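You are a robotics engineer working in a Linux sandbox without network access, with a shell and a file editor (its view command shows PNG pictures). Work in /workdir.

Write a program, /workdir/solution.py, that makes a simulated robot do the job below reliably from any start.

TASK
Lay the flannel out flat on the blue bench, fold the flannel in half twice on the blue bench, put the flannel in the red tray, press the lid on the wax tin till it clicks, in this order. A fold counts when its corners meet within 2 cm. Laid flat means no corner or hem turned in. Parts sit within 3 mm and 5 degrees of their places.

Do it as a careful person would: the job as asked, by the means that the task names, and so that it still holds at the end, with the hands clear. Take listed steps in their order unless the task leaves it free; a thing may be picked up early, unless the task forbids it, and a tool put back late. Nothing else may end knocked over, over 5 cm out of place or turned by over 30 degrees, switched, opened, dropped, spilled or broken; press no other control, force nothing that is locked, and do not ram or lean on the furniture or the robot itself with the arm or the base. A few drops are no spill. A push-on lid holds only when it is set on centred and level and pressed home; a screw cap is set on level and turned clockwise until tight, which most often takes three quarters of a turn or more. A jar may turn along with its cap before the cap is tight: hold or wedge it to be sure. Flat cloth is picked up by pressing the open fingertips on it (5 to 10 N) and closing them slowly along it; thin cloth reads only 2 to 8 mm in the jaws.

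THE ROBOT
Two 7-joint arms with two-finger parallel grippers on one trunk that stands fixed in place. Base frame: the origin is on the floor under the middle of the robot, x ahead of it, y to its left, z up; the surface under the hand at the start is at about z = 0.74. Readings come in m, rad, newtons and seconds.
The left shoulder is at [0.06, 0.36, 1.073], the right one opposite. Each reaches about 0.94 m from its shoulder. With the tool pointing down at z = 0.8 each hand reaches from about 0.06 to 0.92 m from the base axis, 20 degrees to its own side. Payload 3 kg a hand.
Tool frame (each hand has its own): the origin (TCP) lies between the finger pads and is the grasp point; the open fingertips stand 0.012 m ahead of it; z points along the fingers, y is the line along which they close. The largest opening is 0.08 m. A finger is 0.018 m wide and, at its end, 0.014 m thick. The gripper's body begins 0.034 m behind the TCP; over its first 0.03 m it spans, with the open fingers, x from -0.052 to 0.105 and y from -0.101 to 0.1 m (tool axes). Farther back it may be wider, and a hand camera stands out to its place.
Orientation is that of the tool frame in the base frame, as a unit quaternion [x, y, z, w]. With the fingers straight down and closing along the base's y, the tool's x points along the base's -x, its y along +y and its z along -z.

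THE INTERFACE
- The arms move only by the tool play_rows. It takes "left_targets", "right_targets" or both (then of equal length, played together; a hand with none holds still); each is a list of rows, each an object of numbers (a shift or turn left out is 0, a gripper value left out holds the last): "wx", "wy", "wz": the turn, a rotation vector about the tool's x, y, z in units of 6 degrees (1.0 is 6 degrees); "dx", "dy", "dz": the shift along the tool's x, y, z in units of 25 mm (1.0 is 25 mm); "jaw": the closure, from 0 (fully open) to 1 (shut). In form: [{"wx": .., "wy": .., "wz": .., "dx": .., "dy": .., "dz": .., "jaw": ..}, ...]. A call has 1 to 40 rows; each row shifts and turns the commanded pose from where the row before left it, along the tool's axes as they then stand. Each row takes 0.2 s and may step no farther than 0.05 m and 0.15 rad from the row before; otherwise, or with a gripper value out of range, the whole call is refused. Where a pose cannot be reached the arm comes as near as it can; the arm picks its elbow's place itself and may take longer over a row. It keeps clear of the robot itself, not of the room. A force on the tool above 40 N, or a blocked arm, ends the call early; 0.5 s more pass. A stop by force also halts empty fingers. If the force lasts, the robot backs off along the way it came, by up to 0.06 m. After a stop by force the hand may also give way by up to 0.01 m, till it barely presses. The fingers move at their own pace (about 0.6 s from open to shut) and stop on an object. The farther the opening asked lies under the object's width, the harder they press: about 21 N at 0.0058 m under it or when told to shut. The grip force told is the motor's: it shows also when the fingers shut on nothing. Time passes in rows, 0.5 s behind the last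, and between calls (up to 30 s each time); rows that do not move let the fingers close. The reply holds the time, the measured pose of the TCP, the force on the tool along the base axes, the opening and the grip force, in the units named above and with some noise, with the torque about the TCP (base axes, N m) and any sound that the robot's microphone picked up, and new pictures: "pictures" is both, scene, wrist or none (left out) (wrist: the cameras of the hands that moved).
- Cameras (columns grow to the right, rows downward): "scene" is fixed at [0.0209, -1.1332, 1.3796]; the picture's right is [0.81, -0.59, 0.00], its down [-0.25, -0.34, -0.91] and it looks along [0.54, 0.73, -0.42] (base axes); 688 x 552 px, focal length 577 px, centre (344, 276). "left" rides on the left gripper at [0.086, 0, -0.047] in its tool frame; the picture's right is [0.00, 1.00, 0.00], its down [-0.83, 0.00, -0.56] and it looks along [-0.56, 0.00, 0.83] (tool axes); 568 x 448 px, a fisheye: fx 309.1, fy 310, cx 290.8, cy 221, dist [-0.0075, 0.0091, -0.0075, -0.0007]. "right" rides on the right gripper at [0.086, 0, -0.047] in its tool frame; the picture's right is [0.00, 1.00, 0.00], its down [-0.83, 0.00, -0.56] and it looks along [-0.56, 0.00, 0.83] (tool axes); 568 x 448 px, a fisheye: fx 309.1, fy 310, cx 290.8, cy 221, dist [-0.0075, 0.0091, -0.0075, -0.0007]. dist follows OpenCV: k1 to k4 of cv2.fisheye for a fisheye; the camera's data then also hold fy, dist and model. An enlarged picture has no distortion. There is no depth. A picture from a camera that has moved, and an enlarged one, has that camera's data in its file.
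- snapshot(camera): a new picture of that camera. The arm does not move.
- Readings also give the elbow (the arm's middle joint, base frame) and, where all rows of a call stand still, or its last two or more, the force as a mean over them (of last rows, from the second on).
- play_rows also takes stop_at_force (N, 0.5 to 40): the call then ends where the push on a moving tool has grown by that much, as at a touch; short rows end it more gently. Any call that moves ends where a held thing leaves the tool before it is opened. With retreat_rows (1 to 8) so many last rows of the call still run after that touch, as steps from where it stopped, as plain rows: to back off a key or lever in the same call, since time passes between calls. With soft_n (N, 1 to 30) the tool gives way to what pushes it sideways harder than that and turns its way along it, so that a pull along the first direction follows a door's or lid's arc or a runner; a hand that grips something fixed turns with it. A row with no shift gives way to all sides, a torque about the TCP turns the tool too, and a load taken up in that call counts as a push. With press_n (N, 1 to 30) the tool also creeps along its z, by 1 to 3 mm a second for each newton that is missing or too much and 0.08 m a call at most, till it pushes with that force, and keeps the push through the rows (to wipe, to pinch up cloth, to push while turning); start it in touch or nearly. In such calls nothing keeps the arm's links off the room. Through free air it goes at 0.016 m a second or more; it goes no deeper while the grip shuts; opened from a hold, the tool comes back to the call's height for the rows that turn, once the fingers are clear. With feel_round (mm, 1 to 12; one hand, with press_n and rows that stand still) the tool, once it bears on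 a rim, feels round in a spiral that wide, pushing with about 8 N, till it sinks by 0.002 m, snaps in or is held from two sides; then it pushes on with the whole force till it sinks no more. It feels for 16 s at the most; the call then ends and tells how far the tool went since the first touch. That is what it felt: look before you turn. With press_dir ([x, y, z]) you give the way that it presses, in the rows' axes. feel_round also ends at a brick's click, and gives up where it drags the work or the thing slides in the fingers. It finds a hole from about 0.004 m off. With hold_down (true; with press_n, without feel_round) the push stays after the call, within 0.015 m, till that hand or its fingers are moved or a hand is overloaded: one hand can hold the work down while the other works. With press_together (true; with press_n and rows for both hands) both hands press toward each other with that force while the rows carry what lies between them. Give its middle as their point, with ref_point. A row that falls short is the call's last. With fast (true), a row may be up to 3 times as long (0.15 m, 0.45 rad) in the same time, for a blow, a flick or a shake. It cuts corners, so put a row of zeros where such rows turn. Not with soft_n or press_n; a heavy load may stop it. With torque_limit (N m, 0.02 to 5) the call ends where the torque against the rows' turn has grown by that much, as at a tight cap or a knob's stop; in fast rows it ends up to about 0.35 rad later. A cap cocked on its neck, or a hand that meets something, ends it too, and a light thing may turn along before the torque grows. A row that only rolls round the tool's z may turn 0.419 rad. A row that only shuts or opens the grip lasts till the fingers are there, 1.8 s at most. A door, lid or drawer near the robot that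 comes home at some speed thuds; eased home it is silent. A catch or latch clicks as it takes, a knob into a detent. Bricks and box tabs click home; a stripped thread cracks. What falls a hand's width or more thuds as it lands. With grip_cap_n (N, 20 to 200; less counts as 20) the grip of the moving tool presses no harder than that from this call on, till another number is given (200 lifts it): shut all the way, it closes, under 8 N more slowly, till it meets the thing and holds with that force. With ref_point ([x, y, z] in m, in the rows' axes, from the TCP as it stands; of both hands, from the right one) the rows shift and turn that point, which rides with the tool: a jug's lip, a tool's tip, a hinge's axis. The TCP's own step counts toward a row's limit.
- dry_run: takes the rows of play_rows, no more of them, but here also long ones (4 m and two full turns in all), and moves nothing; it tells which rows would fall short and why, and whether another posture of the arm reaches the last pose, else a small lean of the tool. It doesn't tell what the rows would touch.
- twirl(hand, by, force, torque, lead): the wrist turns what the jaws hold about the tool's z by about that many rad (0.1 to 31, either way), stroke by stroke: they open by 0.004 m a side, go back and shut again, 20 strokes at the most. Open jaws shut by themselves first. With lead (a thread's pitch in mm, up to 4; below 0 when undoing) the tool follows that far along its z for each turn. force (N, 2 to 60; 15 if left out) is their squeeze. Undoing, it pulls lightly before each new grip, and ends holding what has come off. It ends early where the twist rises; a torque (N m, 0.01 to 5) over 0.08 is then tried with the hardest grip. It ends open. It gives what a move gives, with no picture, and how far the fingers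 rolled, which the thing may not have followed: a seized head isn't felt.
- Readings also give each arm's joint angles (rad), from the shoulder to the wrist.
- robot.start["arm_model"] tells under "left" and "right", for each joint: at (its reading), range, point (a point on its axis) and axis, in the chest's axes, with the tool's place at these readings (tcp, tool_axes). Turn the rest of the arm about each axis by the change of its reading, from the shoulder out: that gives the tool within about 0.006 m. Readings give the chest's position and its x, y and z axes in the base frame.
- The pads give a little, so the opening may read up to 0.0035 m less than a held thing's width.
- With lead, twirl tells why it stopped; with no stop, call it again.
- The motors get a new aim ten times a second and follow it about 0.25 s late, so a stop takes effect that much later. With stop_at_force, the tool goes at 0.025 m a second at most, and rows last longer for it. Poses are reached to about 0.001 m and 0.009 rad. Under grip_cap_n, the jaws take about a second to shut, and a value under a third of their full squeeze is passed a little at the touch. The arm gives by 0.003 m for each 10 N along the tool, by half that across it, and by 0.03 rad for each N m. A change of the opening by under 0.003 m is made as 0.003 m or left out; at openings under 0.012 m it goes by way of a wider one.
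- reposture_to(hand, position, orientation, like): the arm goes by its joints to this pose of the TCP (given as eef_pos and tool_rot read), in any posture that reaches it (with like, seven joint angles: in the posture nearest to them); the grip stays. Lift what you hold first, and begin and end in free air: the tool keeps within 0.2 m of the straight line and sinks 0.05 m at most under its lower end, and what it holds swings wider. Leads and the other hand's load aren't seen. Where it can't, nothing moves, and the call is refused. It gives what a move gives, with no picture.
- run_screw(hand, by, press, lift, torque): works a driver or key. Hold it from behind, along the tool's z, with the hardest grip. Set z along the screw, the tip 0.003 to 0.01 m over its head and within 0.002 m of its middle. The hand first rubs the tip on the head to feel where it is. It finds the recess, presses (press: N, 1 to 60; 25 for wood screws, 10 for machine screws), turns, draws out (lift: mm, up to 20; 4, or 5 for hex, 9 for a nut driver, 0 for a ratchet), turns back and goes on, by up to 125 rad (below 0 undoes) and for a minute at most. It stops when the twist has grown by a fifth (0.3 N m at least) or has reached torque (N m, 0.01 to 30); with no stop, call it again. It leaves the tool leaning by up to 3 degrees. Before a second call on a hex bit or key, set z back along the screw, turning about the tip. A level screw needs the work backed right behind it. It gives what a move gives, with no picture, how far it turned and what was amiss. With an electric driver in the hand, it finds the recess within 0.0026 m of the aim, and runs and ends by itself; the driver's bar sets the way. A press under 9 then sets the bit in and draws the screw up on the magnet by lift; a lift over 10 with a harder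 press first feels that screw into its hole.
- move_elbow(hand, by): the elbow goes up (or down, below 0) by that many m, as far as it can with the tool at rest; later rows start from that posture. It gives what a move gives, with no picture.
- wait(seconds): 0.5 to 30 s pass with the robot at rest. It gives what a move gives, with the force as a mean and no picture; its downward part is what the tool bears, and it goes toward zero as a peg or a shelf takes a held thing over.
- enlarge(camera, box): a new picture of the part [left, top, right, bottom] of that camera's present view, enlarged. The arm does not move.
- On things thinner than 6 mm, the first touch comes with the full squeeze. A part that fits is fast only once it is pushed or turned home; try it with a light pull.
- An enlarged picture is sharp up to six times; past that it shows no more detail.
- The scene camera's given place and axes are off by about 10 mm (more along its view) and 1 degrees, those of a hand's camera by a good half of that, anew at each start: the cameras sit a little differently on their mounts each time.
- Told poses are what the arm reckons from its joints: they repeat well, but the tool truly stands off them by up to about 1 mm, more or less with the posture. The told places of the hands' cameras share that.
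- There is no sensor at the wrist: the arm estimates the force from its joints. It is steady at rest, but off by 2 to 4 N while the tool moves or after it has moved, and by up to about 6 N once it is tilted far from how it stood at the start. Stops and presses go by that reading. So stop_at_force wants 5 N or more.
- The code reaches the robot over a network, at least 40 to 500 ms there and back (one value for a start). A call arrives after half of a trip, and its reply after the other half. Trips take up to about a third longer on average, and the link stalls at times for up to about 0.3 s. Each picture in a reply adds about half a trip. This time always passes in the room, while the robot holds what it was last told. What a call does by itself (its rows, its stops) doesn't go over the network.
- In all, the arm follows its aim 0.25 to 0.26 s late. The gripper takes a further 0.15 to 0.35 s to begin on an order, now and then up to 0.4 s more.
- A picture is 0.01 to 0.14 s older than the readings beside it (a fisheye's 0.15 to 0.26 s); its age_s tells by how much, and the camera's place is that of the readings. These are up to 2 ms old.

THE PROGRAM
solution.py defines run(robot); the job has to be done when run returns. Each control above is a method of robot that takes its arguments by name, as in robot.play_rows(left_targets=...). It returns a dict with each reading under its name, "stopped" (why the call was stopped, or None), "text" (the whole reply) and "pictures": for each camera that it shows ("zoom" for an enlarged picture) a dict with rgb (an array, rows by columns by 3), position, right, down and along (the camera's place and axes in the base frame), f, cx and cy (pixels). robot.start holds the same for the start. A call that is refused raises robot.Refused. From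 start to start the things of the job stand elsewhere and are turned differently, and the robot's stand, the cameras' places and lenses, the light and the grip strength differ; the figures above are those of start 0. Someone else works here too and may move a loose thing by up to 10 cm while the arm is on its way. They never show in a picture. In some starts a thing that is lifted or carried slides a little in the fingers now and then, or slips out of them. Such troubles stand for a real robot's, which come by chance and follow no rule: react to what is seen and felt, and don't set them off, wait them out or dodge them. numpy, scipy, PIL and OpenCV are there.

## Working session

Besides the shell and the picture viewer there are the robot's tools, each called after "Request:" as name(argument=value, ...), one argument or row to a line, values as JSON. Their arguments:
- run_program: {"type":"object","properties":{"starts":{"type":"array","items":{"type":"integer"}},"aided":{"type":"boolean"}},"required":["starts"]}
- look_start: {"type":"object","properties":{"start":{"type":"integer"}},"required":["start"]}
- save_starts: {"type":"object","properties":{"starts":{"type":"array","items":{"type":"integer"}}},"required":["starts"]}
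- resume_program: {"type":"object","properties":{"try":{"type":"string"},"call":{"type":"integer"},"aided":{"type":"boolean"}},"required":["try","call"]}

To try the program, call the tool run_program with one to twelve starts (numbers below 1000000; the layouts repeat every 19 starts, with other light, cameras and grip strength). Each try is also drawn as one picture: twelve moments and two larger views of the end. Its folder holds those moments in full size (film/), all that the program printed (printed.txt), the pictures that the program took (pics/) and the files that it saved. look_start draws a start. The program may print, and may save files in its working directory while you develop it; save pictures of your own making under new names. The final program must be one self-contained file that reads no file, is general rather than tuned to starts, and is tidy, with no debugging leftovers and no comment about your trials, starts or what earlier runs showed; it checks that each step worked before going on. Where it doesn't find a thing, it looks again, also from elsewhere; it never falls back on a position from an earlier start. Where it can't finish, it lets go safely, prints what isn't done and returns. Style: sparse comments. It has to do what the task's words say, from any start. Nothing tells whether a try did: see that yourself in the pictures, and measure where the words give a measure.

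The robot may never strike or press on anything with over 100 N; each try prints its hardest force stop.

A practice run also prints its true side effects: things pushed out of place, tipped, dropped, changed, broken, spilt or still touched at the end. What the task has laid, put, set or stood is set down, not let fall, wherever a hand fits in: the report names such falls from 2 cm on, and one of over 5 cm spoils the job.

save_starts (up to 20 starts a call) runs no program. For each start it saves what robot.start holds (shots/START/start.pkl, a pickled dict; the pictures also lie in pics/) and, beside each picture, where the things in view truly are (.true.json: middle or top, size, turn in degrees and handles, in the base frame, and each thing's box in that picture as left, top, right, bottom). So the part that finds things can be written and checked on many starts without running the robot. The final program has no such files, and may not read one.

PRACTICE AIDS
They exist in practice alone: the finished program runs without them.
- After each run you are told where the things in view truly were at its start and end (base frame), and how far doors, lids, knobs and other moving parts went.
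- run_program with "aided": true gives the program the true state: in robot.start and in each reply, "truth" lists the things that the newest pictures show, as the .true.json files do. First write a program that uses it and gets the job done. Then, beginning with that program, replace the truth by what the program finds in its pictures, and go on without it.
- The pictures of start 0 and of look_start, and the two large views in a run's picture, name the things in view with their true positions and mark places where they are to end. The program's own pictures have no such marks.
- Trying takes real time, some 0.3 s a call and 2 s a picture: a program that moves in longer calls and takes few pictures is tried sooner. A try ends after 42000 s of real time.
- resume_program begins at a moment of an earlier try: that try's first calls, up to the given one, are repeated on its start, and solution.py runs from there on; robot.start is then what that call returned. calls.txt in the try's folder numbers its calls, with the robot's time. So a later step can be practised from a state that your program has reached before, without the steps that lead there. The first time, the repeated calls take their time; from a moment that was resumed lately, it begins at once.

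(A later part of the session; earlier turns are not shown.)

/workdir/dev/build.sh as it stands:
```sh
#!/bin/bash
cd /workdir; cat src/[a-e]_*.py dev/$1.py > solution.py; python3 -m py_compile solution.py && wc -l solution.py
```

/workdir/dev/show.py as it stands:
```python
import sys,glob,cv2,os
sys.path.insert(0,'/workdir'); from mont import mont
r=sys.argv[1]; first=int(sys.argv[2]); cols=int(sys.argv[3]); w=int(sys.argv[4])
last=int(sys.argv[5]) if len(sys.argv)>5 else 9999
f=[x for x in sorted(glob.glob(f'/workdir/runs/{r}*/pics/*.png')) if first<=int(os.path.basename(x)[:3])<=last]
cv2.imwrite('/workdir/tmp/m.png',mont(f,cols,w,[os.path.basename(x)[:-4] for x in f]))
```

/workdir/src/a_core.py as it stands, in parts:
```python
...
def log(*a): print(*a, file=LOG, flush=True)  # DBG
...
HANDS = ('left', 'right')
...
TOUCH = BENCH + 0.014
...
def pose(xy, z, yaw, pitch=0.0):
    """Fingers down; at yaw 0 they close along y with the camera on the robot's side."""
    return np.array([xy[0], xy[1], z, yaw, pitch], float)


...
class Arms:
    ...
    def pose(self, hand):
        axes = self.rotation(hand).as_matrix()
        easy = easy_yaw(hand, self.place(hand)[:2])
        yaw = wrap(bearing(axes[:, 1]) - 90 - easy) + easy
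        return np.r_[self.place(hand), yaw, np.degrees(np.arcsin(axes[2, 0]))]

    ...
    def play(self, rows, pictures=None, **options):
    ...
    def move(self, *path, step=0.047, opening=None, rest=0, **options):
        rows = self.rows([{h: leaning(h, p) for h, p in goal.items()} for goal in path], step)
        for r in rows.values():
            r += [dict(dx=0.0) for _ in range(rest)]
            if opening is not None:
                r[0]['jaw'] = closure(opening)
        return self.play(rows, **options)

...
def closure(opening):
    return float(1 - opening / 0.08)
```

View /workdir/tmp/m.png

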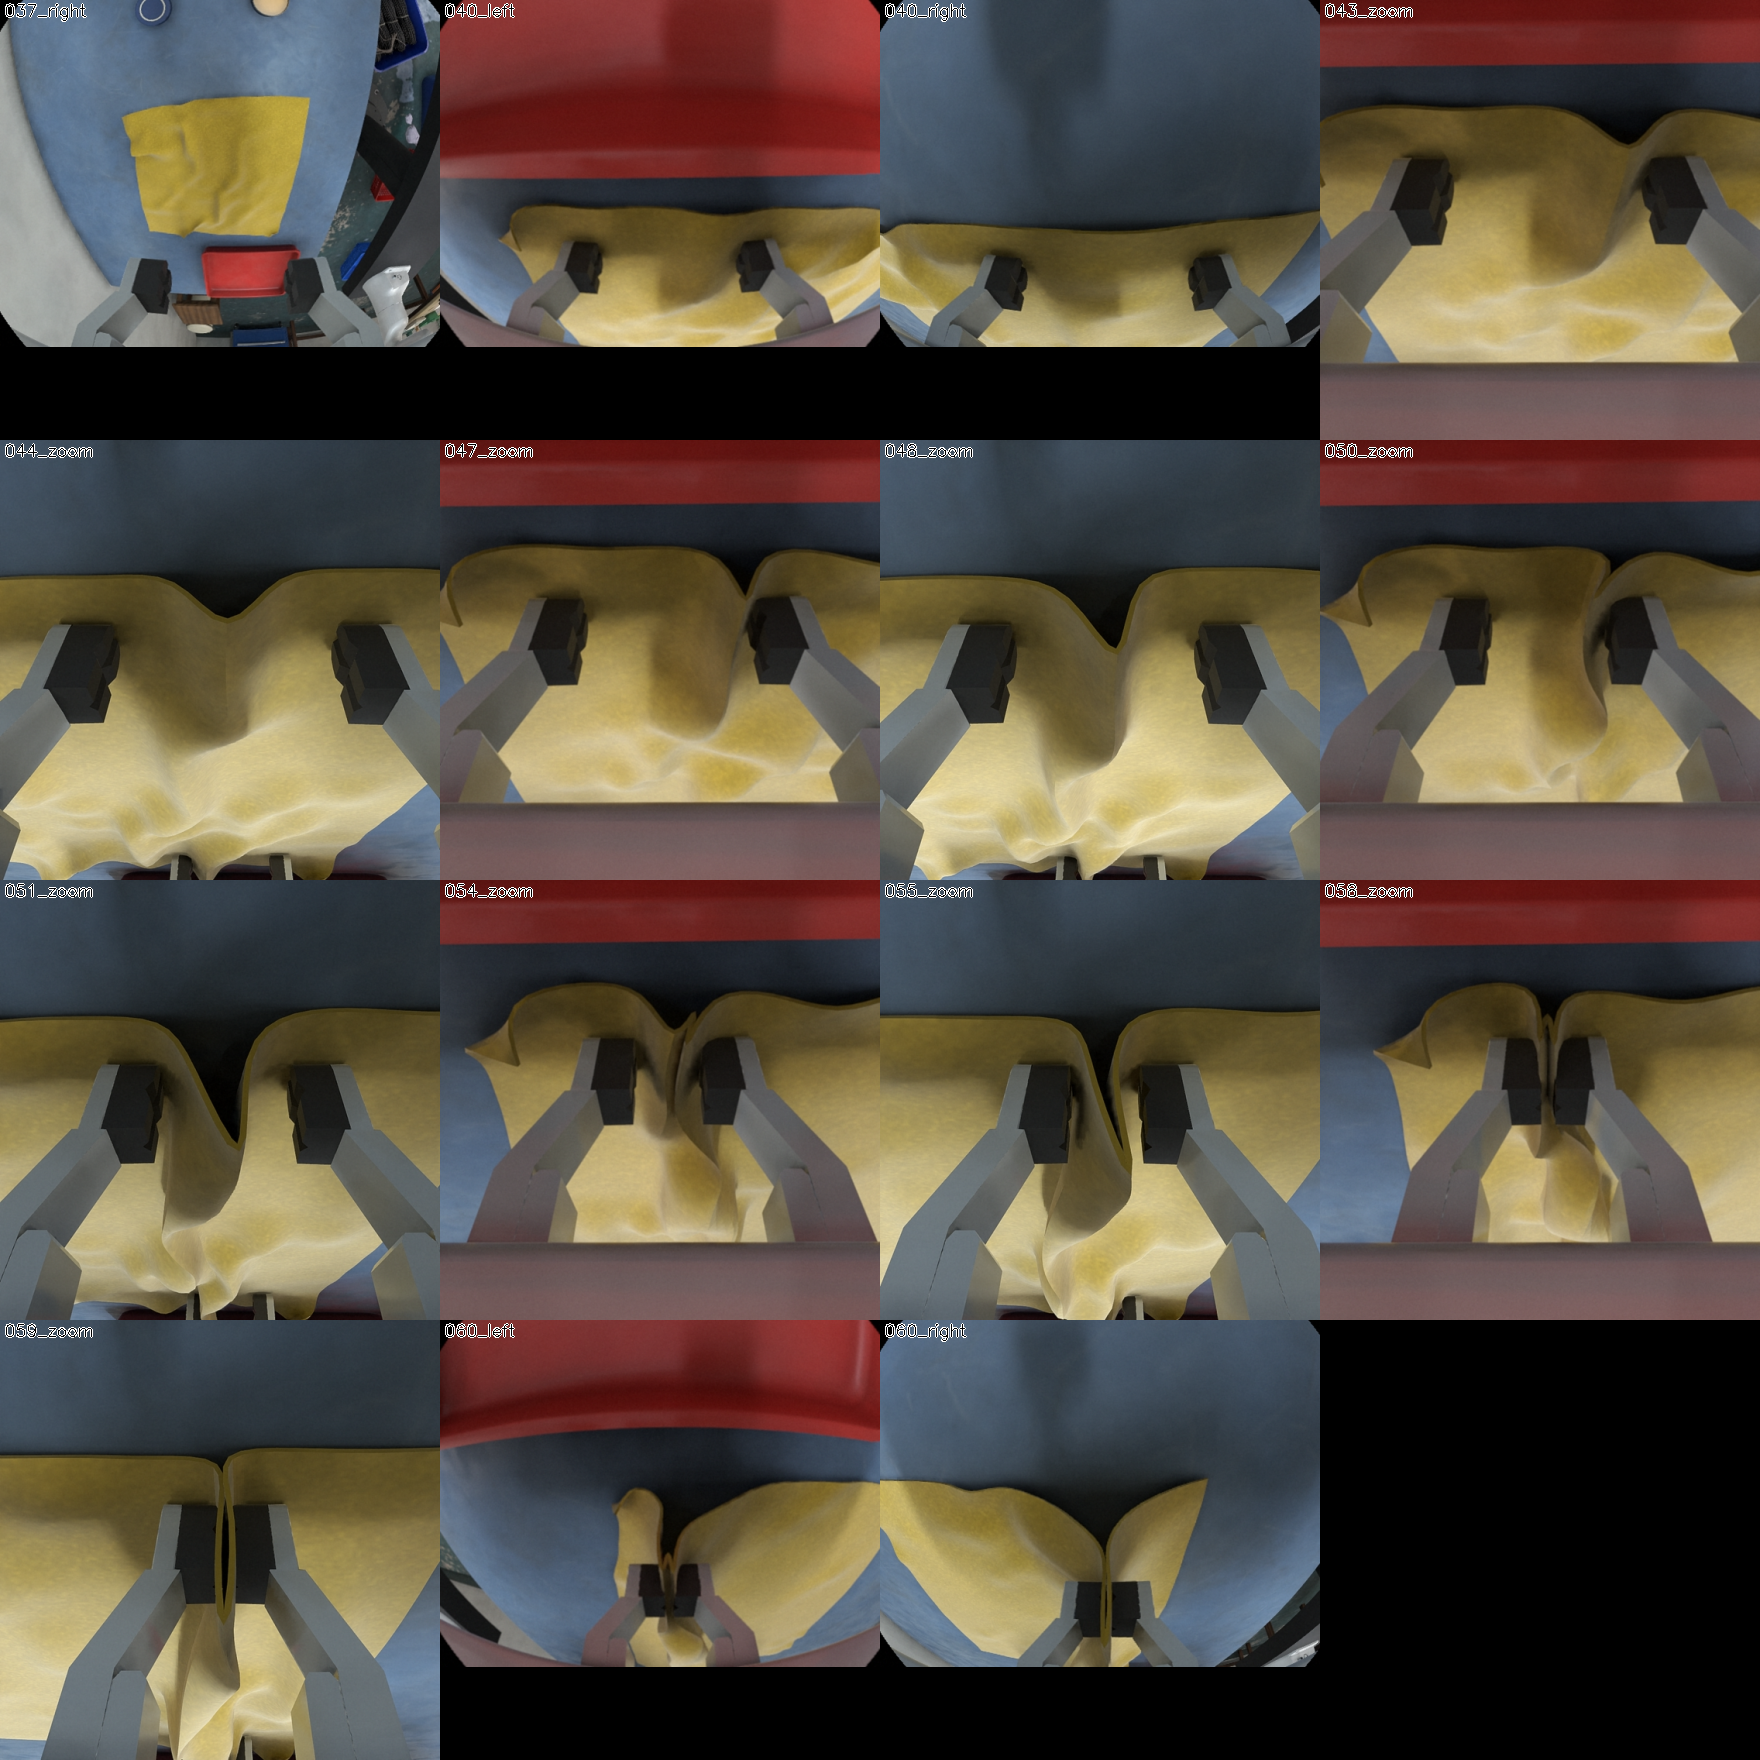

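```bash
cd /workdir; cat > dev/p2.py <<'E'


def run(robot):
    a = Arms(robot)
    w = 0.05
    a.move({'left': pose([0.66, 0.0], 0.9, -90), 'right': pose([0.66, -0.29], 0.9, 90)}, opening=w)
    P = {'left': pose([0.66, 0.005], 0, -90), 'right': pose([0.66, -0.29], 0, 90)}
    up = lambda z: {h: np.r_[p[:2], z, p[3:]] for h, p in P.items()}
    both = lambda rows, **kw: a.play({h: [dict(r) for r in rows] for h in HANDS}, **kw)
    wig = lambda ws, d=0.02: [dict(jaw=closure(v), dx=d * (-1) ** k) for k, v in enumerate(ws)]
    for v in range(4):
        log('VARIANT', v)
        a.move(up(TOUCH + 0.012), up(TOUCH + 0.002))
        both([dict(dx=0.0)] * 2, press_n=7)
        if v == 0: both([dict(jaw=1)])
        if v == 1: both(wig([0.04, 0.03, 0.02, 0.013]) + [dict(jaw=1)])
        if v == 2: both(wig([0.04, 0.03, 0.02, 0.013]) + [dict(jaw=1)], grip_cap_n=30)
        if v == 3: both([dict(jaw=1)], grip_cap_n=30)
        a.move(up(0.78), pictures='wrist')
        a.move(up(TOUCH + 0.012), up(TOUCH + 0.002))
        both([dict(dx=0.0)] * 2, press_n=5)
        both([dict(jaw=closure(w))] if v % 2 == 0 else wig([0.015, 0.025, 0.035]) + [dict(jaw=closure(w))])
        a.move(up(0.78), pictures='wrist')
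E
dev/build.sh p2
```

```text
937 solution.py
```

Request:
resume_program(
  try="004_start3",
  call=26,
  aided=true,
)

```text
start 3: the program ran to its end; ended at 145 s after 33 calls; force stops 0; side effects: none; picture: runs/009_start3/film.png
truly, at the start (base frame, m): flannel middle [0.6, -0.114, 0.759], its own corners [[0.605, -0.126, 0.743], [0.656, -0.209, 0.741], [0.565, -0.215, 0.741], [0.559, -0.031, 0.741]], 27% lying open; blue bench top [0.748, -0.25, 0.74], turned -90.0 degrees; red tray top [0.6, 0.18, 0.744], turned -90.0 degrees; wax tin middle [0.599, -0.466, 0.753], turned -139.0 degrees; wax tin lid middle [0.77, -0.459, 0.746], turned 63.0 degrees; red tray middle [0.6, 0.18, 0.755], turned -90.0 degrees
truly, at the end (base frame, m): flannel middle [0.693, -0.144, 0.742], its own corners [[0.522, -0.303, 0.741], [0.84, -0.308, 0.741], [0.857, 0.012, 0.742], [0.565, 0.006, 0.754]], 93% lying open; blue bench top [0.748, -0.25, 0.74], turned -90.0 degrees; red tray top [0.6, 0.18, 0.744], turned -90.0 degrees; wax tin lid middle [0.77, -0.459, 0.746], turned 63.0 degrees; red tray middle [0.6, 0.18, 0.755], turned -90.0 degrees
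```

```bash
cd /workdir; r=$(ls runs | tail -1); cat > dev/lg.sh <<'E'
#!/bin/bash
sed -E 's/play_rows |real=[^ ]+ |stop=None //g; s/ +/ /g' "$@" | cut -c1-${W:-230}
E
chmod +x dev/lg.sh; dev/lg.sh runs/$r/log.txt | grep -v TRUE; grep TRUE runs/$r/log.txt | awk 'NR%7==1'; python3 dev/show.py $r 38 4 400
```

```text
#1 t=71.5 l:[ 0.6598 -0.0001 0.9007 -89.9998 -0.2431] F[1.6, -0.6, 0.2] w0.0484 g0.0 r:[ 0.6602 -0.2898 0.9012 90.1625 0.1625] F[-1.1, 0.8, 0.8] w0.0505 g0.0
VARIANT 0
#2 t=74.0 l:[ 0.6602 0.0056 0.7553 -90. 0.3242] F[0.8, -1.0, -0.6] w0.0484 g0.2 r:[ 0.6595 -0.2902 0.7554 89.6758 0.0009] F[-0.4, 0.9, 0.5] w0.0496 g0.1
#3 t=75.2 l:[ 0.6606 0.0052 0.7542 -90.1623 0.2432] F[-1.5, 1.0, 8.4] w0.0484 g0.4 r:[ 0.6598 -0.2901 0.7539 89.6758 0.0813] F[-2.3, 0.0, 6.8] w0.0495 g0.0
#4 t=81.0 l:[ 0.6606 0.0044 0.7542 -90.1625 0.1625] F[-1.0, -1.6, 7.0] w0.0029 g5.9 r:[ 0.6598 -0.29 0.7539 89.8381 0.243 ] F[-2.5, 0.3, 6.6] w0.0029 g6.1
#5 t=82.2 l:[ 0.6597 0.0061 0.7755 -89.5942 0.2444] F[-0.1, -1.7, -0.7] w0.0029 g5.9 r:[ 0.6597 -0.2901 0.7767 90.1625 -0.3244] F[-0.7, 0.3, -0.5] w0.0029 g5.6
#6 t=83.7 l:[ 0.6596 0.0045 0.7562 -90.1621 0.0812] F[0.2, -0.5, -0.8] w0.0029 g6.1 r:[ 0.6605 -0.2897 0.7565 89.6756 0.1625] F[-0.6, -0.6, -0.5] w0.0029 g5.8
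#7 t=84.8 l:[ 0.6604 0.0045 0.7542 -90.1623 0.0814] F[-1.8, 1.4, 4.8] w0.0029 g5.5 r:[ 0.6602 -0.2905 0.7538 89.6757 0.2433] F[-1.7, -1.0, 5.6] w0.0029 g5.8
#8 t=87.3 l:[ 0.6603 0.0045 0.7544 -90.1621 0.0812] F[-0.8, -0.3, 2.7] w0.0499 g0.0 r:[ 0.66 -0.2905 0.7541 89.6756 0.1625] F[-1.5, -0.1, 1.2] w0.0492 g0.0
#9 t=88.5 l:[ 0.6594 0.0052 0.7759 -90.0807 -0.4049] F[-0.1, -1.4, -0.2] w0.0503 g0.1 r:[ 0.6599 -0.2903 0.7765 90.1625 -0.3244] F[-1.2, 0.4, -0.3] w0.0495 g0.0
VARIANT 1
#10 t=89.9 l:[ 0.6597 0.0054 0.7565 -90.1621 0.0812] F[1.1, -1.8, 0.8] w0.0503 g0.2 r:[ 0.6602 -0.2904 0.7562 90.163 0.3246] F[-0.1, 0.2, 0.2] w0.0495 g0.0
#11 t=91.1 l:[ 0.6599 0.0055 0.7544 -90.1621 0.0812] F[-0.5, -1.2, 5.6] w0.0503 g0.6 r:[ 0.6605 -0.2896 0.7539 90.1625 0.3244] F[-0.1, -0.1, 7.4] w0.0496 g0.5
#12 t=99.0 l:[ 0.6607 0.0049 0.7542 -90.1619 0.243 ] F[-0.9, -0.5, 4.6] w0.003 g4.3 r:[ 0.6609 -0.2896 0.7539 90.1641 0.5678] F[-1.8, -0.1, 6.7] w0.003 g3.6
#13 t=100.1 l:[ 0.6591 0.0058 0.7771 -89.6757 0.2433] F[1.1, -0.3, -0.1] w0.0029 g4.1 r:[ 0.6589 -0.2906 0.7763 89.6761 -0.405 ] F[-0.3, 0.8, -0.5] w0.0029 g3.9
#14 t=101.5 l:[ 0.6599 0.0049 0.7554 -90.1623 -0.2432] F[1.1, -0.7, -0.1] w0.0029 g4.6 r:[ 0.6602 -0.2895 0.7567 90.1619 0.0807] F[-0.3, 0.6, 0.5] w0.0029 g3.7
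#15 t=102.7 l:[ 0.6606 0.0045 0.7545 -90.1621 -0.3242] F[-0.4, -0.2, 3.7] w0.0029 g4.5 r:[ 0.6604 -0.2899 0.7539 90.1619 0.243 ] F[-1.5, 0.0, 5.9] w0.0029 g3.3
#16 t=105.0 l:[ 0.6609 0.0046 0.7545 -90.1612 -0.4049] F[1.0, -0.7, 4.3] w0.0495 g0.0 r:[ 0.6605 -0.2904 0.7539 90.1623 0.2432] F[0.7, 0.7, 3.9] w0.0498 g0.1
#17 t=106.1 l:[ 0.6592 0.0054 0.777 -90.1619 0.0807] F[-0.1, -0.5, -0.6] w0.0501 g0.0 r:[ 0.6593 -0.2902 0.7784 90.1621 -0.3242] F[0.2, 1.1, -0.1] w0.0504 g0.1
VARIANT 2
#18 t=107.5 l:[ 0.66 0.0056 0.7562 -89.8379 0.1621] F[-0.3, -1.0, -0.4] w0.0501 g0.0 r:[ 0.6599 -0.2896 0.7561 89.6758 0.1621] F[0.5, 1.3, -0.1] w0.0504 g0.1
#19 t=108.7 l:[ 0.6604 0.0056 0.7542 -89.8379 -0.0002] F[-1.7, 0.3, 6.4] w0.0503 g0.4 r:[ 0.6603 -0.2897 0.7538 89.6758 0.3242] F[-2.2, 0.8, 7.7] w0.0505 g0.6
#20 t=116.5 l:[ 0.6601 0.0044 0.7546 -89.8377 -0.0814] F[-2.1, -0.7, 7.9] w0.0042 g4.1 r:[ 0.6609 -0.2897 0.7537 89.8382 0.4051] F[0.2, 0.6, 7.2] w0.0037 g2.9
#21 t=118.0 l:[ 0.66 0.0057 0.7746 -89.8377 0.0814] F[0.5, -0.4, -0.4] w0.0025 g23.4 r:[ 0.6591 -0.2904 0.7766 89.838 -0.0809] F[-1.0, 1.0, -0.9] w0.0025 g23.9
#22 t=119.4 l:[ 0.6598 0.0056 0.7564 -90.1621 0.0812] F[-0.6, -0.4, 0.8] w0.0025 g24.4 r:[ 0.6598 -0.2897 0.7561 90.405 -0.0813] F[-0.7, -0.3, -0.8] w0.0025 g23.6
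#23 t=120.6 l:[ 0.66 0.0053 0.7543 -90.1621 0.0812] F[-0.6, -1.1, 4.4] w0.0025 g23.4 r:[ 0.6605 -0.2898 0.7541 90.4049 0. ] F[-1.4, -0.8, 5.0] w0.0025 g24.1
#24 t=122.8 l:[ 0.6608 0.0049 0.7547 -90.1621 0.0002] F[-0.1, -0.7, 3.1] w0.0499 g0.1 r:[ 0.6602 -0.2897 0.7543 90.4049 -0.0006] F[-1.0, -0.3, 1.0] w0.0499 g0.1
#25 t=123.9 l:[ 0.6582 0.0057 0.7772 -90.1621 0. ] F[-1.5, -2.4, -0.4] w0.0504 g0.1 r:[ 0.6595 -0.2903 0.7769 89.838 -0.0809] F[-0.2, 1.1, -0.1] w0.0503 g0.0
VARIANT 3
#26 t=125.4 l:[ 0.6606 0.0043 0.7565 -89.6759 -0.0808] F[-0.6, -1.0, -0.7] w0.0504 g0.1 r:[ 0.6599 -0.2899 0.7556 89.838 -0.0809] F[-0.2, 0.3, -1.0] w0.0503 g0.0
#27 t=126.5 l:[ 0.6616 0.0039 0.7544 -89.6758 -0.1621] F[0.1, -0.5, 7.2] w0.0504 g0.6 r:[ 0.6609 -0.2898 0.7538 89.838 0.0809] F[-3.3, 0.2, 9.9] w0.0504 g0.1
#28 t=132.3 l:[ 0.6613 0.0037 0.7544 -89.6758 -0.0005] F[-0.3, -1.8, 6.6] w0.005 g4.4 r:[ 0.6608 -0.2895 0.7538 89.8381 0.0807] F[-2.8, 0.9, 10.6] w0.005 g3.0
#29 t=133.8 l:[ 0.6592 0.006 0.775 -90.1621 0.0812] F[0.2, -1.5, -0.3] w0.0025 g23.5 r:[ 0.6592 -0.2906 0.775 90.3242 -0.0014] F[-0.6, 1.2, -0.2] w0.0025 g23.7
#30 t=135.3 l:[ 0.6604 0.0048 0.7564 -90.1621 0.0812] F[0.3, -0.7, -1.2] w0.0025 g24.2 r:[ 0.6608 -0.2892 0.7561 89.838 0.0809] F[-0.6, 1.4, 0.7] w0.0025 g23.9
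#31 t=136.4 l:[ 0.6608 0.0044 0.7547 -90.1621 0.0812] F[-0.5, -0.2, 4.0] w0.0025 g23.8 r:[ 0.6608 -0.2894 0.7541 89.8381 0.0807] F[-1.1, 0.3, 2.7] w0.0025 g23.9
#32 t=143.6 l:[ 0.6603 0.0044 0.7542 -89.919 -0.162 ] F[0.5, -1.5, 4.9] w0.0493 g0.0 r:[ 0.6608 -0.2901 0.754 89.8372 -0.1628] F[0.2, 0.7, 2.2] w0.0496 g0.1
#33 t=144.7 l:[ 0.6594 0.0057 0.7766 -89.838 -0.0809] F[1.9, -1.8, -1.2] w0.0499 g0.0 r:[ 0.6593 -0.29 0.778 89.8379 -0.1621] F[0.3, -0.2, -0.7] w0.0498 g0.1
    TRUE [[0.521, -0.311, 0.741], [0.849, -0.279, 0.741], [0.852, 0.013, 0.742], [0.558, 0.006, 0.754]] 0.91 0.761
    TRUE [[0.527, -0.308, 0.741], [0.838, -0.304, 0.741], [0.853, 0.014, 0.742], [0.56, 0.001, 0.754]] 0.9 0.758
    TRUE [[0.545, -0.312, 0.741], [0.839, -0.305, 0.741], [0.851, 0.014, 0.742], [0.579, 0.004, 0.754]] 0.87 0.758
    TRUE [[0.545, -0.311, 0.741], [0.838, -0.307, 0.741], [0.85, 0.013, 0.742], [0.579, 0.004, 0.754]] 0.86 0.761
    TRUE [[0.547, -0.309, 0.741], [0.838, -0.307, 0.741], [0.851, 0.013, 0.742], [0.583, 0.008, 0.754]] 0.86 0.778
```

View /workdir/tmp/m.png

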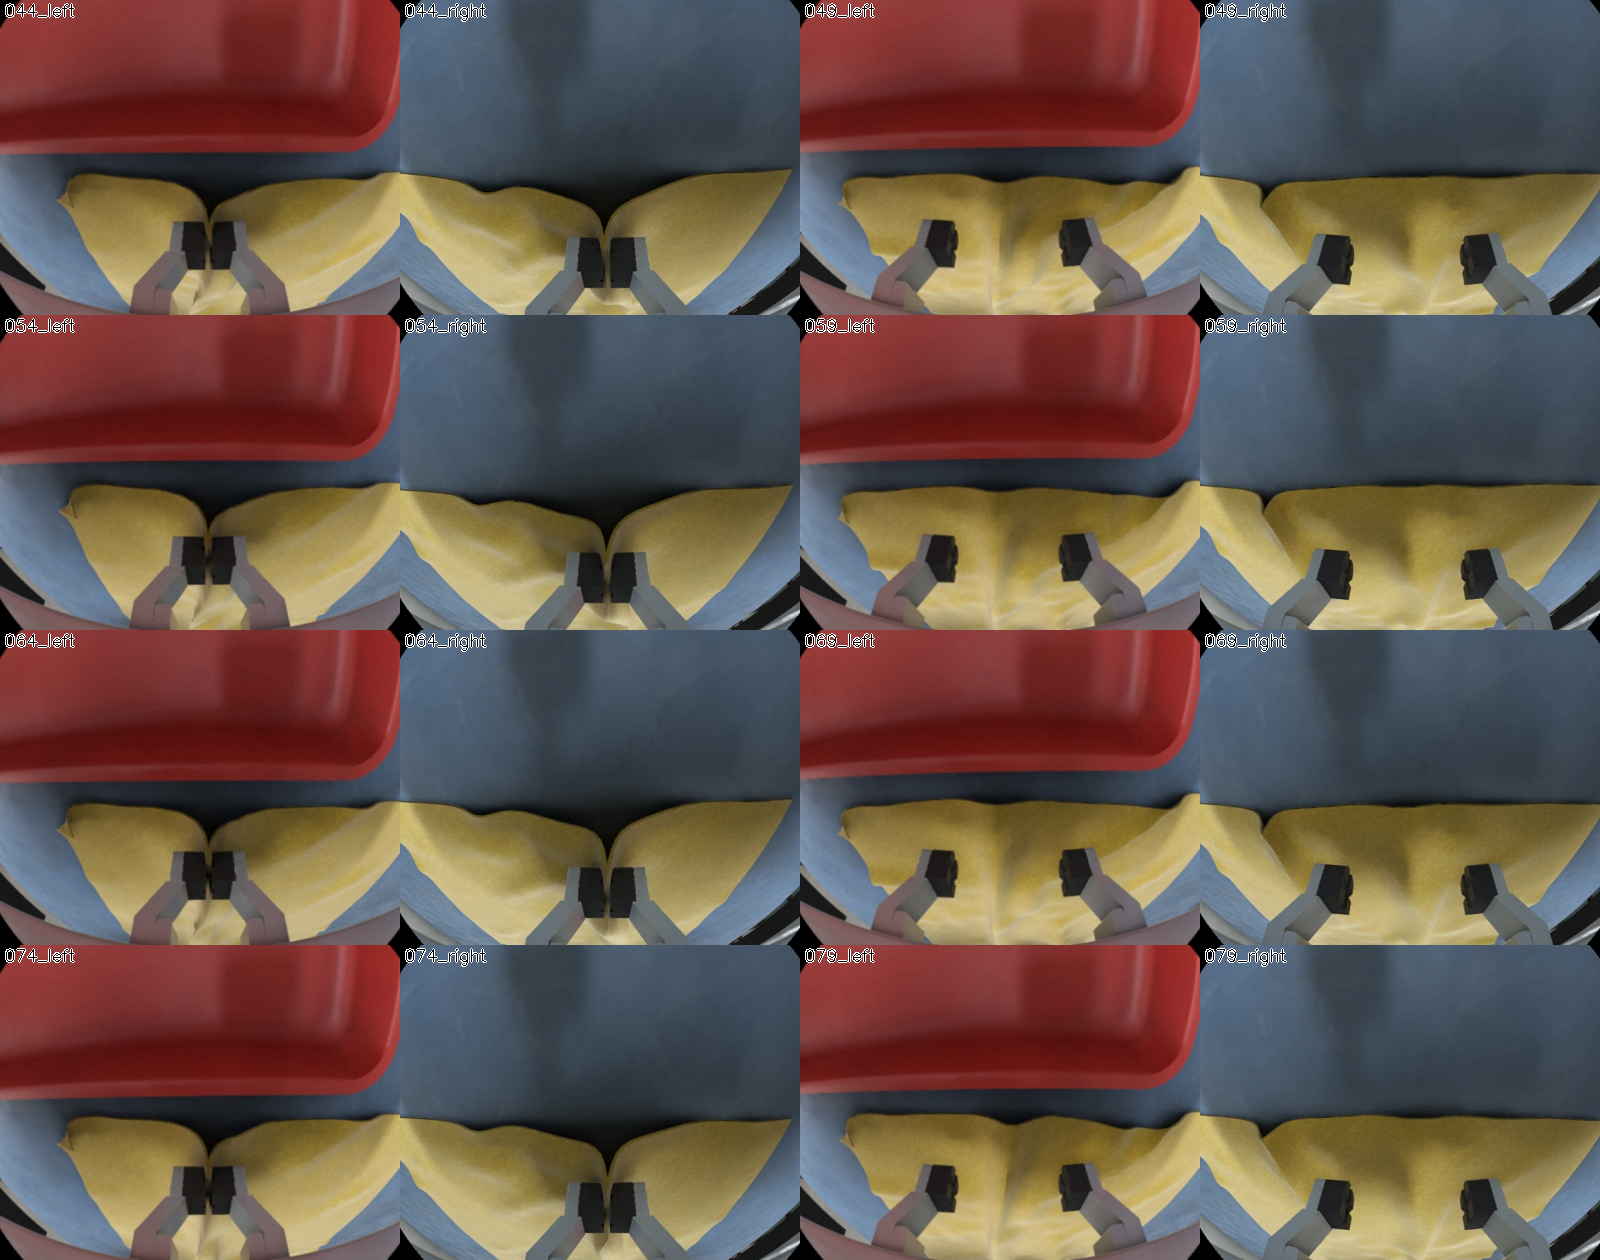

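```bash
cd /workdir; ls; wc -l src/*.py dev/*.py; cat src/a_core.py
```

```text
__pycache__
dev
mont.py
pics
runs
shots
solution.py
src
start0
tmp
  249 src/a_core.py
  165 src/b_vis.py
  144 src/c_find.py
  150 src/d_plan.py
  206 src/e_job.py
   84 dev/col.py
   65 dev/cor.py
   12 dev/dm.py
   19 dev/e1.py
   15 dev/e2.py
   33 dev/e3.py
   15 dev/e4.py
   36 dev/e5.py
   56 dev/ex.py
   18 dev/fake.py
   21 dev/lay.py
  107 dev/lib0.py
   11 dev/m1.py
   18 dev/p1.py
   23 dev/p2.py
    6 dev/show.py
   15 dev/t1.py
   24 dev/t2.py
   26 dev/t3.py
   14 dev/t4.py
   22 dev/t5.py
   15 dev/t6.py
   10 dev/t7.py
    9 dev/tl.py
   18 dev/tv.py
   71 dev/vis.py
 1677 total
"""Spread a flannel, fold it twice, put it in the tray and press the lid on the wax tin."""
import cv2
import numpy as np
from scipy.ndimage import gaussian_filter1d, maximum_filter1d
from scipy.optimize import least_squares
from scipy.spatial.transform import Rotation
import time, pickle  # DBG
LOG = open('log.txt', 'a')  # DBG
def log(*a): print(*a, file=LOG, flush=True)  # DBG
np.set_printoptions(precision=4, suppress=True, linewidth=200, legacy='1.25')  # DBG

HANDS = ('left', 'right')
SIDE = {'left': 1, 'right': -1}
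SHOULDER = {'left': np.array([0.06, 0.36, 1.073]), 'right': np.array([0.06, -0.36, 1.073])}

BENCH = 0.74
TOUCH = BENCH + 0.014
CLOTH = 0.33
PINCH = 0.036
TRAY_RIM, TRAY_FLOOR, TRAY_SIZE = 0.03, 0.004, 0.245
TIN_HEIGHT, TIN_RADIUS = 0.027, 0.026
LID_HEIGHT, LID_RADIUS, LID_RING = 0.012, 0.028, 0.019


class GiveUp(Exception):
    pass


class Mishap(Exception):
    """A step went wrong; the robot has to let go and look again."""


# ---------------------------------------------------------------- geometry

def norm(v):
    return np.linalg.norm(v, axis=-1)


def unit(v):
    v = np.asarray(v, float)
    return v / (norm(v)[..., None] + 1e-12)


def cross(a, b):
    return a[..., 0] * b[..., 1] - a[..., 1] * b[..., 0]


def heading(degrees):
    a = np.radians(degrees)
    return np.stack([np.cos(a), np.sin(a)], -1)


def bearing(v):
    return np.degrees(np.arctan2(v[..., 1], v[..., 0]))


def wrap(angle, period=360.0):
    return (angle + period / 2) % period - period / 2


def fit_line(points):
    """Middle, direction (from first to last) and scatter of points."""
    middle = points.mean(0)
    _, s, vt = np.linalg.svd(points - middle, full_matrices=False)
    return middle, vt[0] * np.sign(vt[0] @ (points[-1] - points[0])), s[1] / np.sqrt(len(points))


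def meet(a, b):
    return a[0] + a[1] * cross(b[0] - a[0], b[1]) / (cross(a[1], b[1]) + 1e-9)


def to_segment(p, a, b):
    t = np.clip(((p - a) * (b - a)).sum(-1) / (((b - a) ** 2).sum(-1) + 1e-12), 0, 1)
    return norm(p - a - t[..., None] * (b - a))


# ---------------------------------------------------------------- arms

def pose(xy, z, yaw, pitch=0.0):
    """Fingers down; at yaw 0 they close along y with the camera on the robot's side."""
    return np.array([xy[0], xy[1], z, yaw, pitch], float)


def attitude(p):
    return Rotation.from_euler('ZY', [p[3], 180 + p[4]], degrees=True)


def spare_reach(hand, xy, z, pointing=(0, 0, -1.0)):
    """How much farther the wrist could go from the shoulder."""
    pointing = np.asarray(pointing)
    v = np.concatenate([xy, np.full(xy.shape[:-1] + (1,), z)], -1) - 0.207 * pointing - SHOULDER[hand]
    along = v @ pointing
    return 0.715 - np.hypot(norm(v - along[..., None] * pointing) - 0.088, along)


def easy_yaw(hand, xy):
    """The yaw in the middle of the wrist's range."""
    return bearing(xy - SHOULDER[hand][:2]) - 45 * SIDE[hand]


def yaw_ok(hand, p):
    return abs(p[3] - easy_yaw(hand, p[:2])) <= 145


def leaning(hand, p):
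    """The pose, pitched as far as the arm needs to reach it; less is allowed near the bench."""
    most = int(np.interp(p[2], [TOUCH + 0.01, TOUCH + 0.15], [0, 36]))
    tries = [np.r_[p[:4], s * a] for a in range(0, most + 1, 2) for s in (1, -1)]
    spare = [min(spare_reach(hand, p[:2], p[2], attitude(q).apply([0, 0, 1])), 0.015) for q in tries]
    return tries[int(np.argmax(spare))]


def body_gap(a, b):
    """The gap between two grippers' bodies and cameras, seen from above."""
    def boxes(p):
        x, y = -heading(p[3]), heading(p[3] + 90)
        return [p[:2] + np.array([u * x + v * y for u in us for v in (-w, w)])
                for us, w in (((-0.052, 0.04), 0.102), ((0.0, 0.11), 0.04))]
    axes = heading(np.array([a[3], a[3] + 90, b[3], b[3] + 90])).T
    return min(np.maximum((p @ axes).min(0) - (q @ axes).max(0), (q @ axes).min(0) - (p @ axes).max(0)).max()
               for p in boxes(a) for q in boxes(b))


def arm_gap(left, right):
    """The least distance from one hand to the other arm, seen from above; below 0 where the arms cross."""
    sl, sr = (SHOULDER[h][:2] for h in HANDS)
    gap = np.minimum(to_segment(left, sr, right), to_segment(right, sl, left))
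    return np.where((cross(right - sr, left - sr) > 0) | (cross(left - sl, right - sl) < 0), gap, -gap)


class Pair:
    """Two hands as one frame: middle, turn (0: the left hand lies along +y), span and each hand's yaw in it."""

    def __init__(self, middle, turn, span, yaws):
        self.middle, self.turn, self.span, self.yaws = np.array(middle[:2], float), turn, span, np.array(yaws, float)

    @classmethod
    def of(cls, left, right):
        turn = wrap(bearing(left[:2] - right[:2]) - 90)
        return cls((left[:2] + right[:2]) / 2, turn, norm(left[:2] - right[:2]), [left[3] - turn, right[3] - turn])

    def but(self, **changes):
        return Pair(**{**vars(self), **changes})

    def toward(self, other, share):
        return Pair(**{k: v + (vars(other)[k] - v) * share for k, v in vars(self).items()})

    def at(self, z):
        return {h: pose(self.middle + SIDE[h] * self.span / 2 * heading(self.turn + 90), z, self.turn + yaw)
                for h, yaw in zip(HANDS, self.yaws)}

    def clear(self):
        left, right = self.at(0).values()
        return (body_gap(left, right) > 0.025 and arm_gap(left[:2], right[:2]) > 0.133
                and yaw_ok('left', left) and yaw_ok('right', right))

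    def sweep(self, other, z, other_z):
        """Poses on the way to another pair."""
        turns = np.abs(other.turn - self.turn + np.r_[0, other.yaws - self.yaws])
        shifts = [norm(a[:3] - b[:3]) for a, b in zip(self.at(z).values(), other.at(other_z).values())]
        n = int(max(turns.max() / 8, max(shifts) / 0.043)) + 1
        return [self.toward(other, k / n).at(z + (other_z - z) * k / n) for k in range(1, n + 1)]


class Arms:
    def __init__(self, robot):
        self.robot = robot
        self.state = dict(robot.start)
        self.count = 0  # DBG

    def call(self, name, **arguments):
        t = time.time()  # DBG
        reply = getattr(self.robot, name)(**arguments)
        self.state.update(reply)
        self.count += 1  # DBG
        s = self.state  # DBG
        log(f"#{self.count} {name} t={s['t']} real={time.time() - t:.1f} stop={str(reply.get('stopped'))[:150]}", *[f"{h[0]}:{self.pose(h)} F{s[h + '_contact_force']} w{s[h + '_grip_width']} g{s[h + '_gripper_force']}" for h in HANDS])  # DBG
        [log('    TRUE', o['own_corners'], o['lies_open'], o['top_z']) for o in reply.get('truth') or [] if o['name'] == 'flannel']  # DBG
        self.truth = {**getattr(self, 'truth', {}), **{o['name']: o for o in reply.get('truth') or []}}  # DBG
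        return reply

    def place(self, hand):
        return np.array(self.state[hand + '_eef_pos'], float)

    def rotation(self, hand):
        return Rotation.from_quat(self.state[hand + '_tool_rot'])

    def width(self, hand):
        return self.state[hand + '_grip_width']

    def force(self, hand):
        return np.array(self.state[hand + '_contact_force'], float)

    def pose(self, hand):
        axes = self.rotation(hand).as_matrix()
        easy = easy_yaw(hand, self.place(hand)[:2])
        yaw = wrap(bearing(axes[:, 1]) - 90 - easy) + easy
        return np.r_[self.place(hand), yaw, np.degrees(np.arcsin(axes[2, 0]))]

    def pair(self):
        return Pair.of(*map(self.pose, HANDS))

    def height(self):
        return np.mean([self.place(h)[2] for h in HANDS])

    def rows(self, path, step=0.047, twist=8.3):
        """Rows for each hand along a list of {hand: pose}."""
        last = {h: self.pose(h) for h in path[0]}
        at = {h: (self.place(h), self.rotation(h)) for h in last}
        rows = {h: [] for h in last}
        for goal in path:
            n = max(max(norm(goal[h][:3] - last[h][:3]) / step, norm(goal[h][3:] - last[h][3:]) / twist) for h in last)
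            n = max(1, int(np.ceil(n)))
            for h in last:
                for k in range(1, n + 1):
                    p = last[h] + (goal[h] - last[h]) * k / n
                    back = at[h][1].inv()
                    shift = back.apply(p[:3] - at[h][0]) / 0.025
                    turn = (back * attitude(p)).as_rotvec(degrees=True) / 6
                    turn *= min(1, 1.425 / (norm(turn) + 1e-9))
                    rows[h].append(dict(zip(('dx', 'dy', 'dz', 'wx', 'wy', 'wz'), map(float, (*shift, *turn)))))
                    at[h] = (p[:3], at[h][1] * Rotation.from_rotvec(turn * 6, degrees=True))
            last = goal
        return rows

    def play(self, rows, pictures=None, **options):
        n = len(next(iter(rows.values())))
        for first in range(0, n, 40):
            if pictures and first + 40 >= n:
                options['pictures'] = pictures
            reply = self.call('play_rows', **{h + '_targets': r[first:first + 40] for h, r in rows.items()}, **options)
            if reply['stopped']:
                break
        return reply

    def move(self, *path, step=0.047, opening=None, rest=0, **options):
        rows = self.rows([{h: leaning(h, p) for h, p in goal.items()} for goal in path], step)
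        for r in rows.values():
            r += [dict(dx=0.0) for _ in range(rest)]
            if opening is not None:
                r[0]['jaw'] = closure(opening)
        return self.play(rows, **options)

    def jaws(self, hands, opening, **options):
        return self.play({h: [dict(jaw=closure(opening))] for h in hands}, **options)


def closure(opening):
    return float(1 - opening / 0.08)
```

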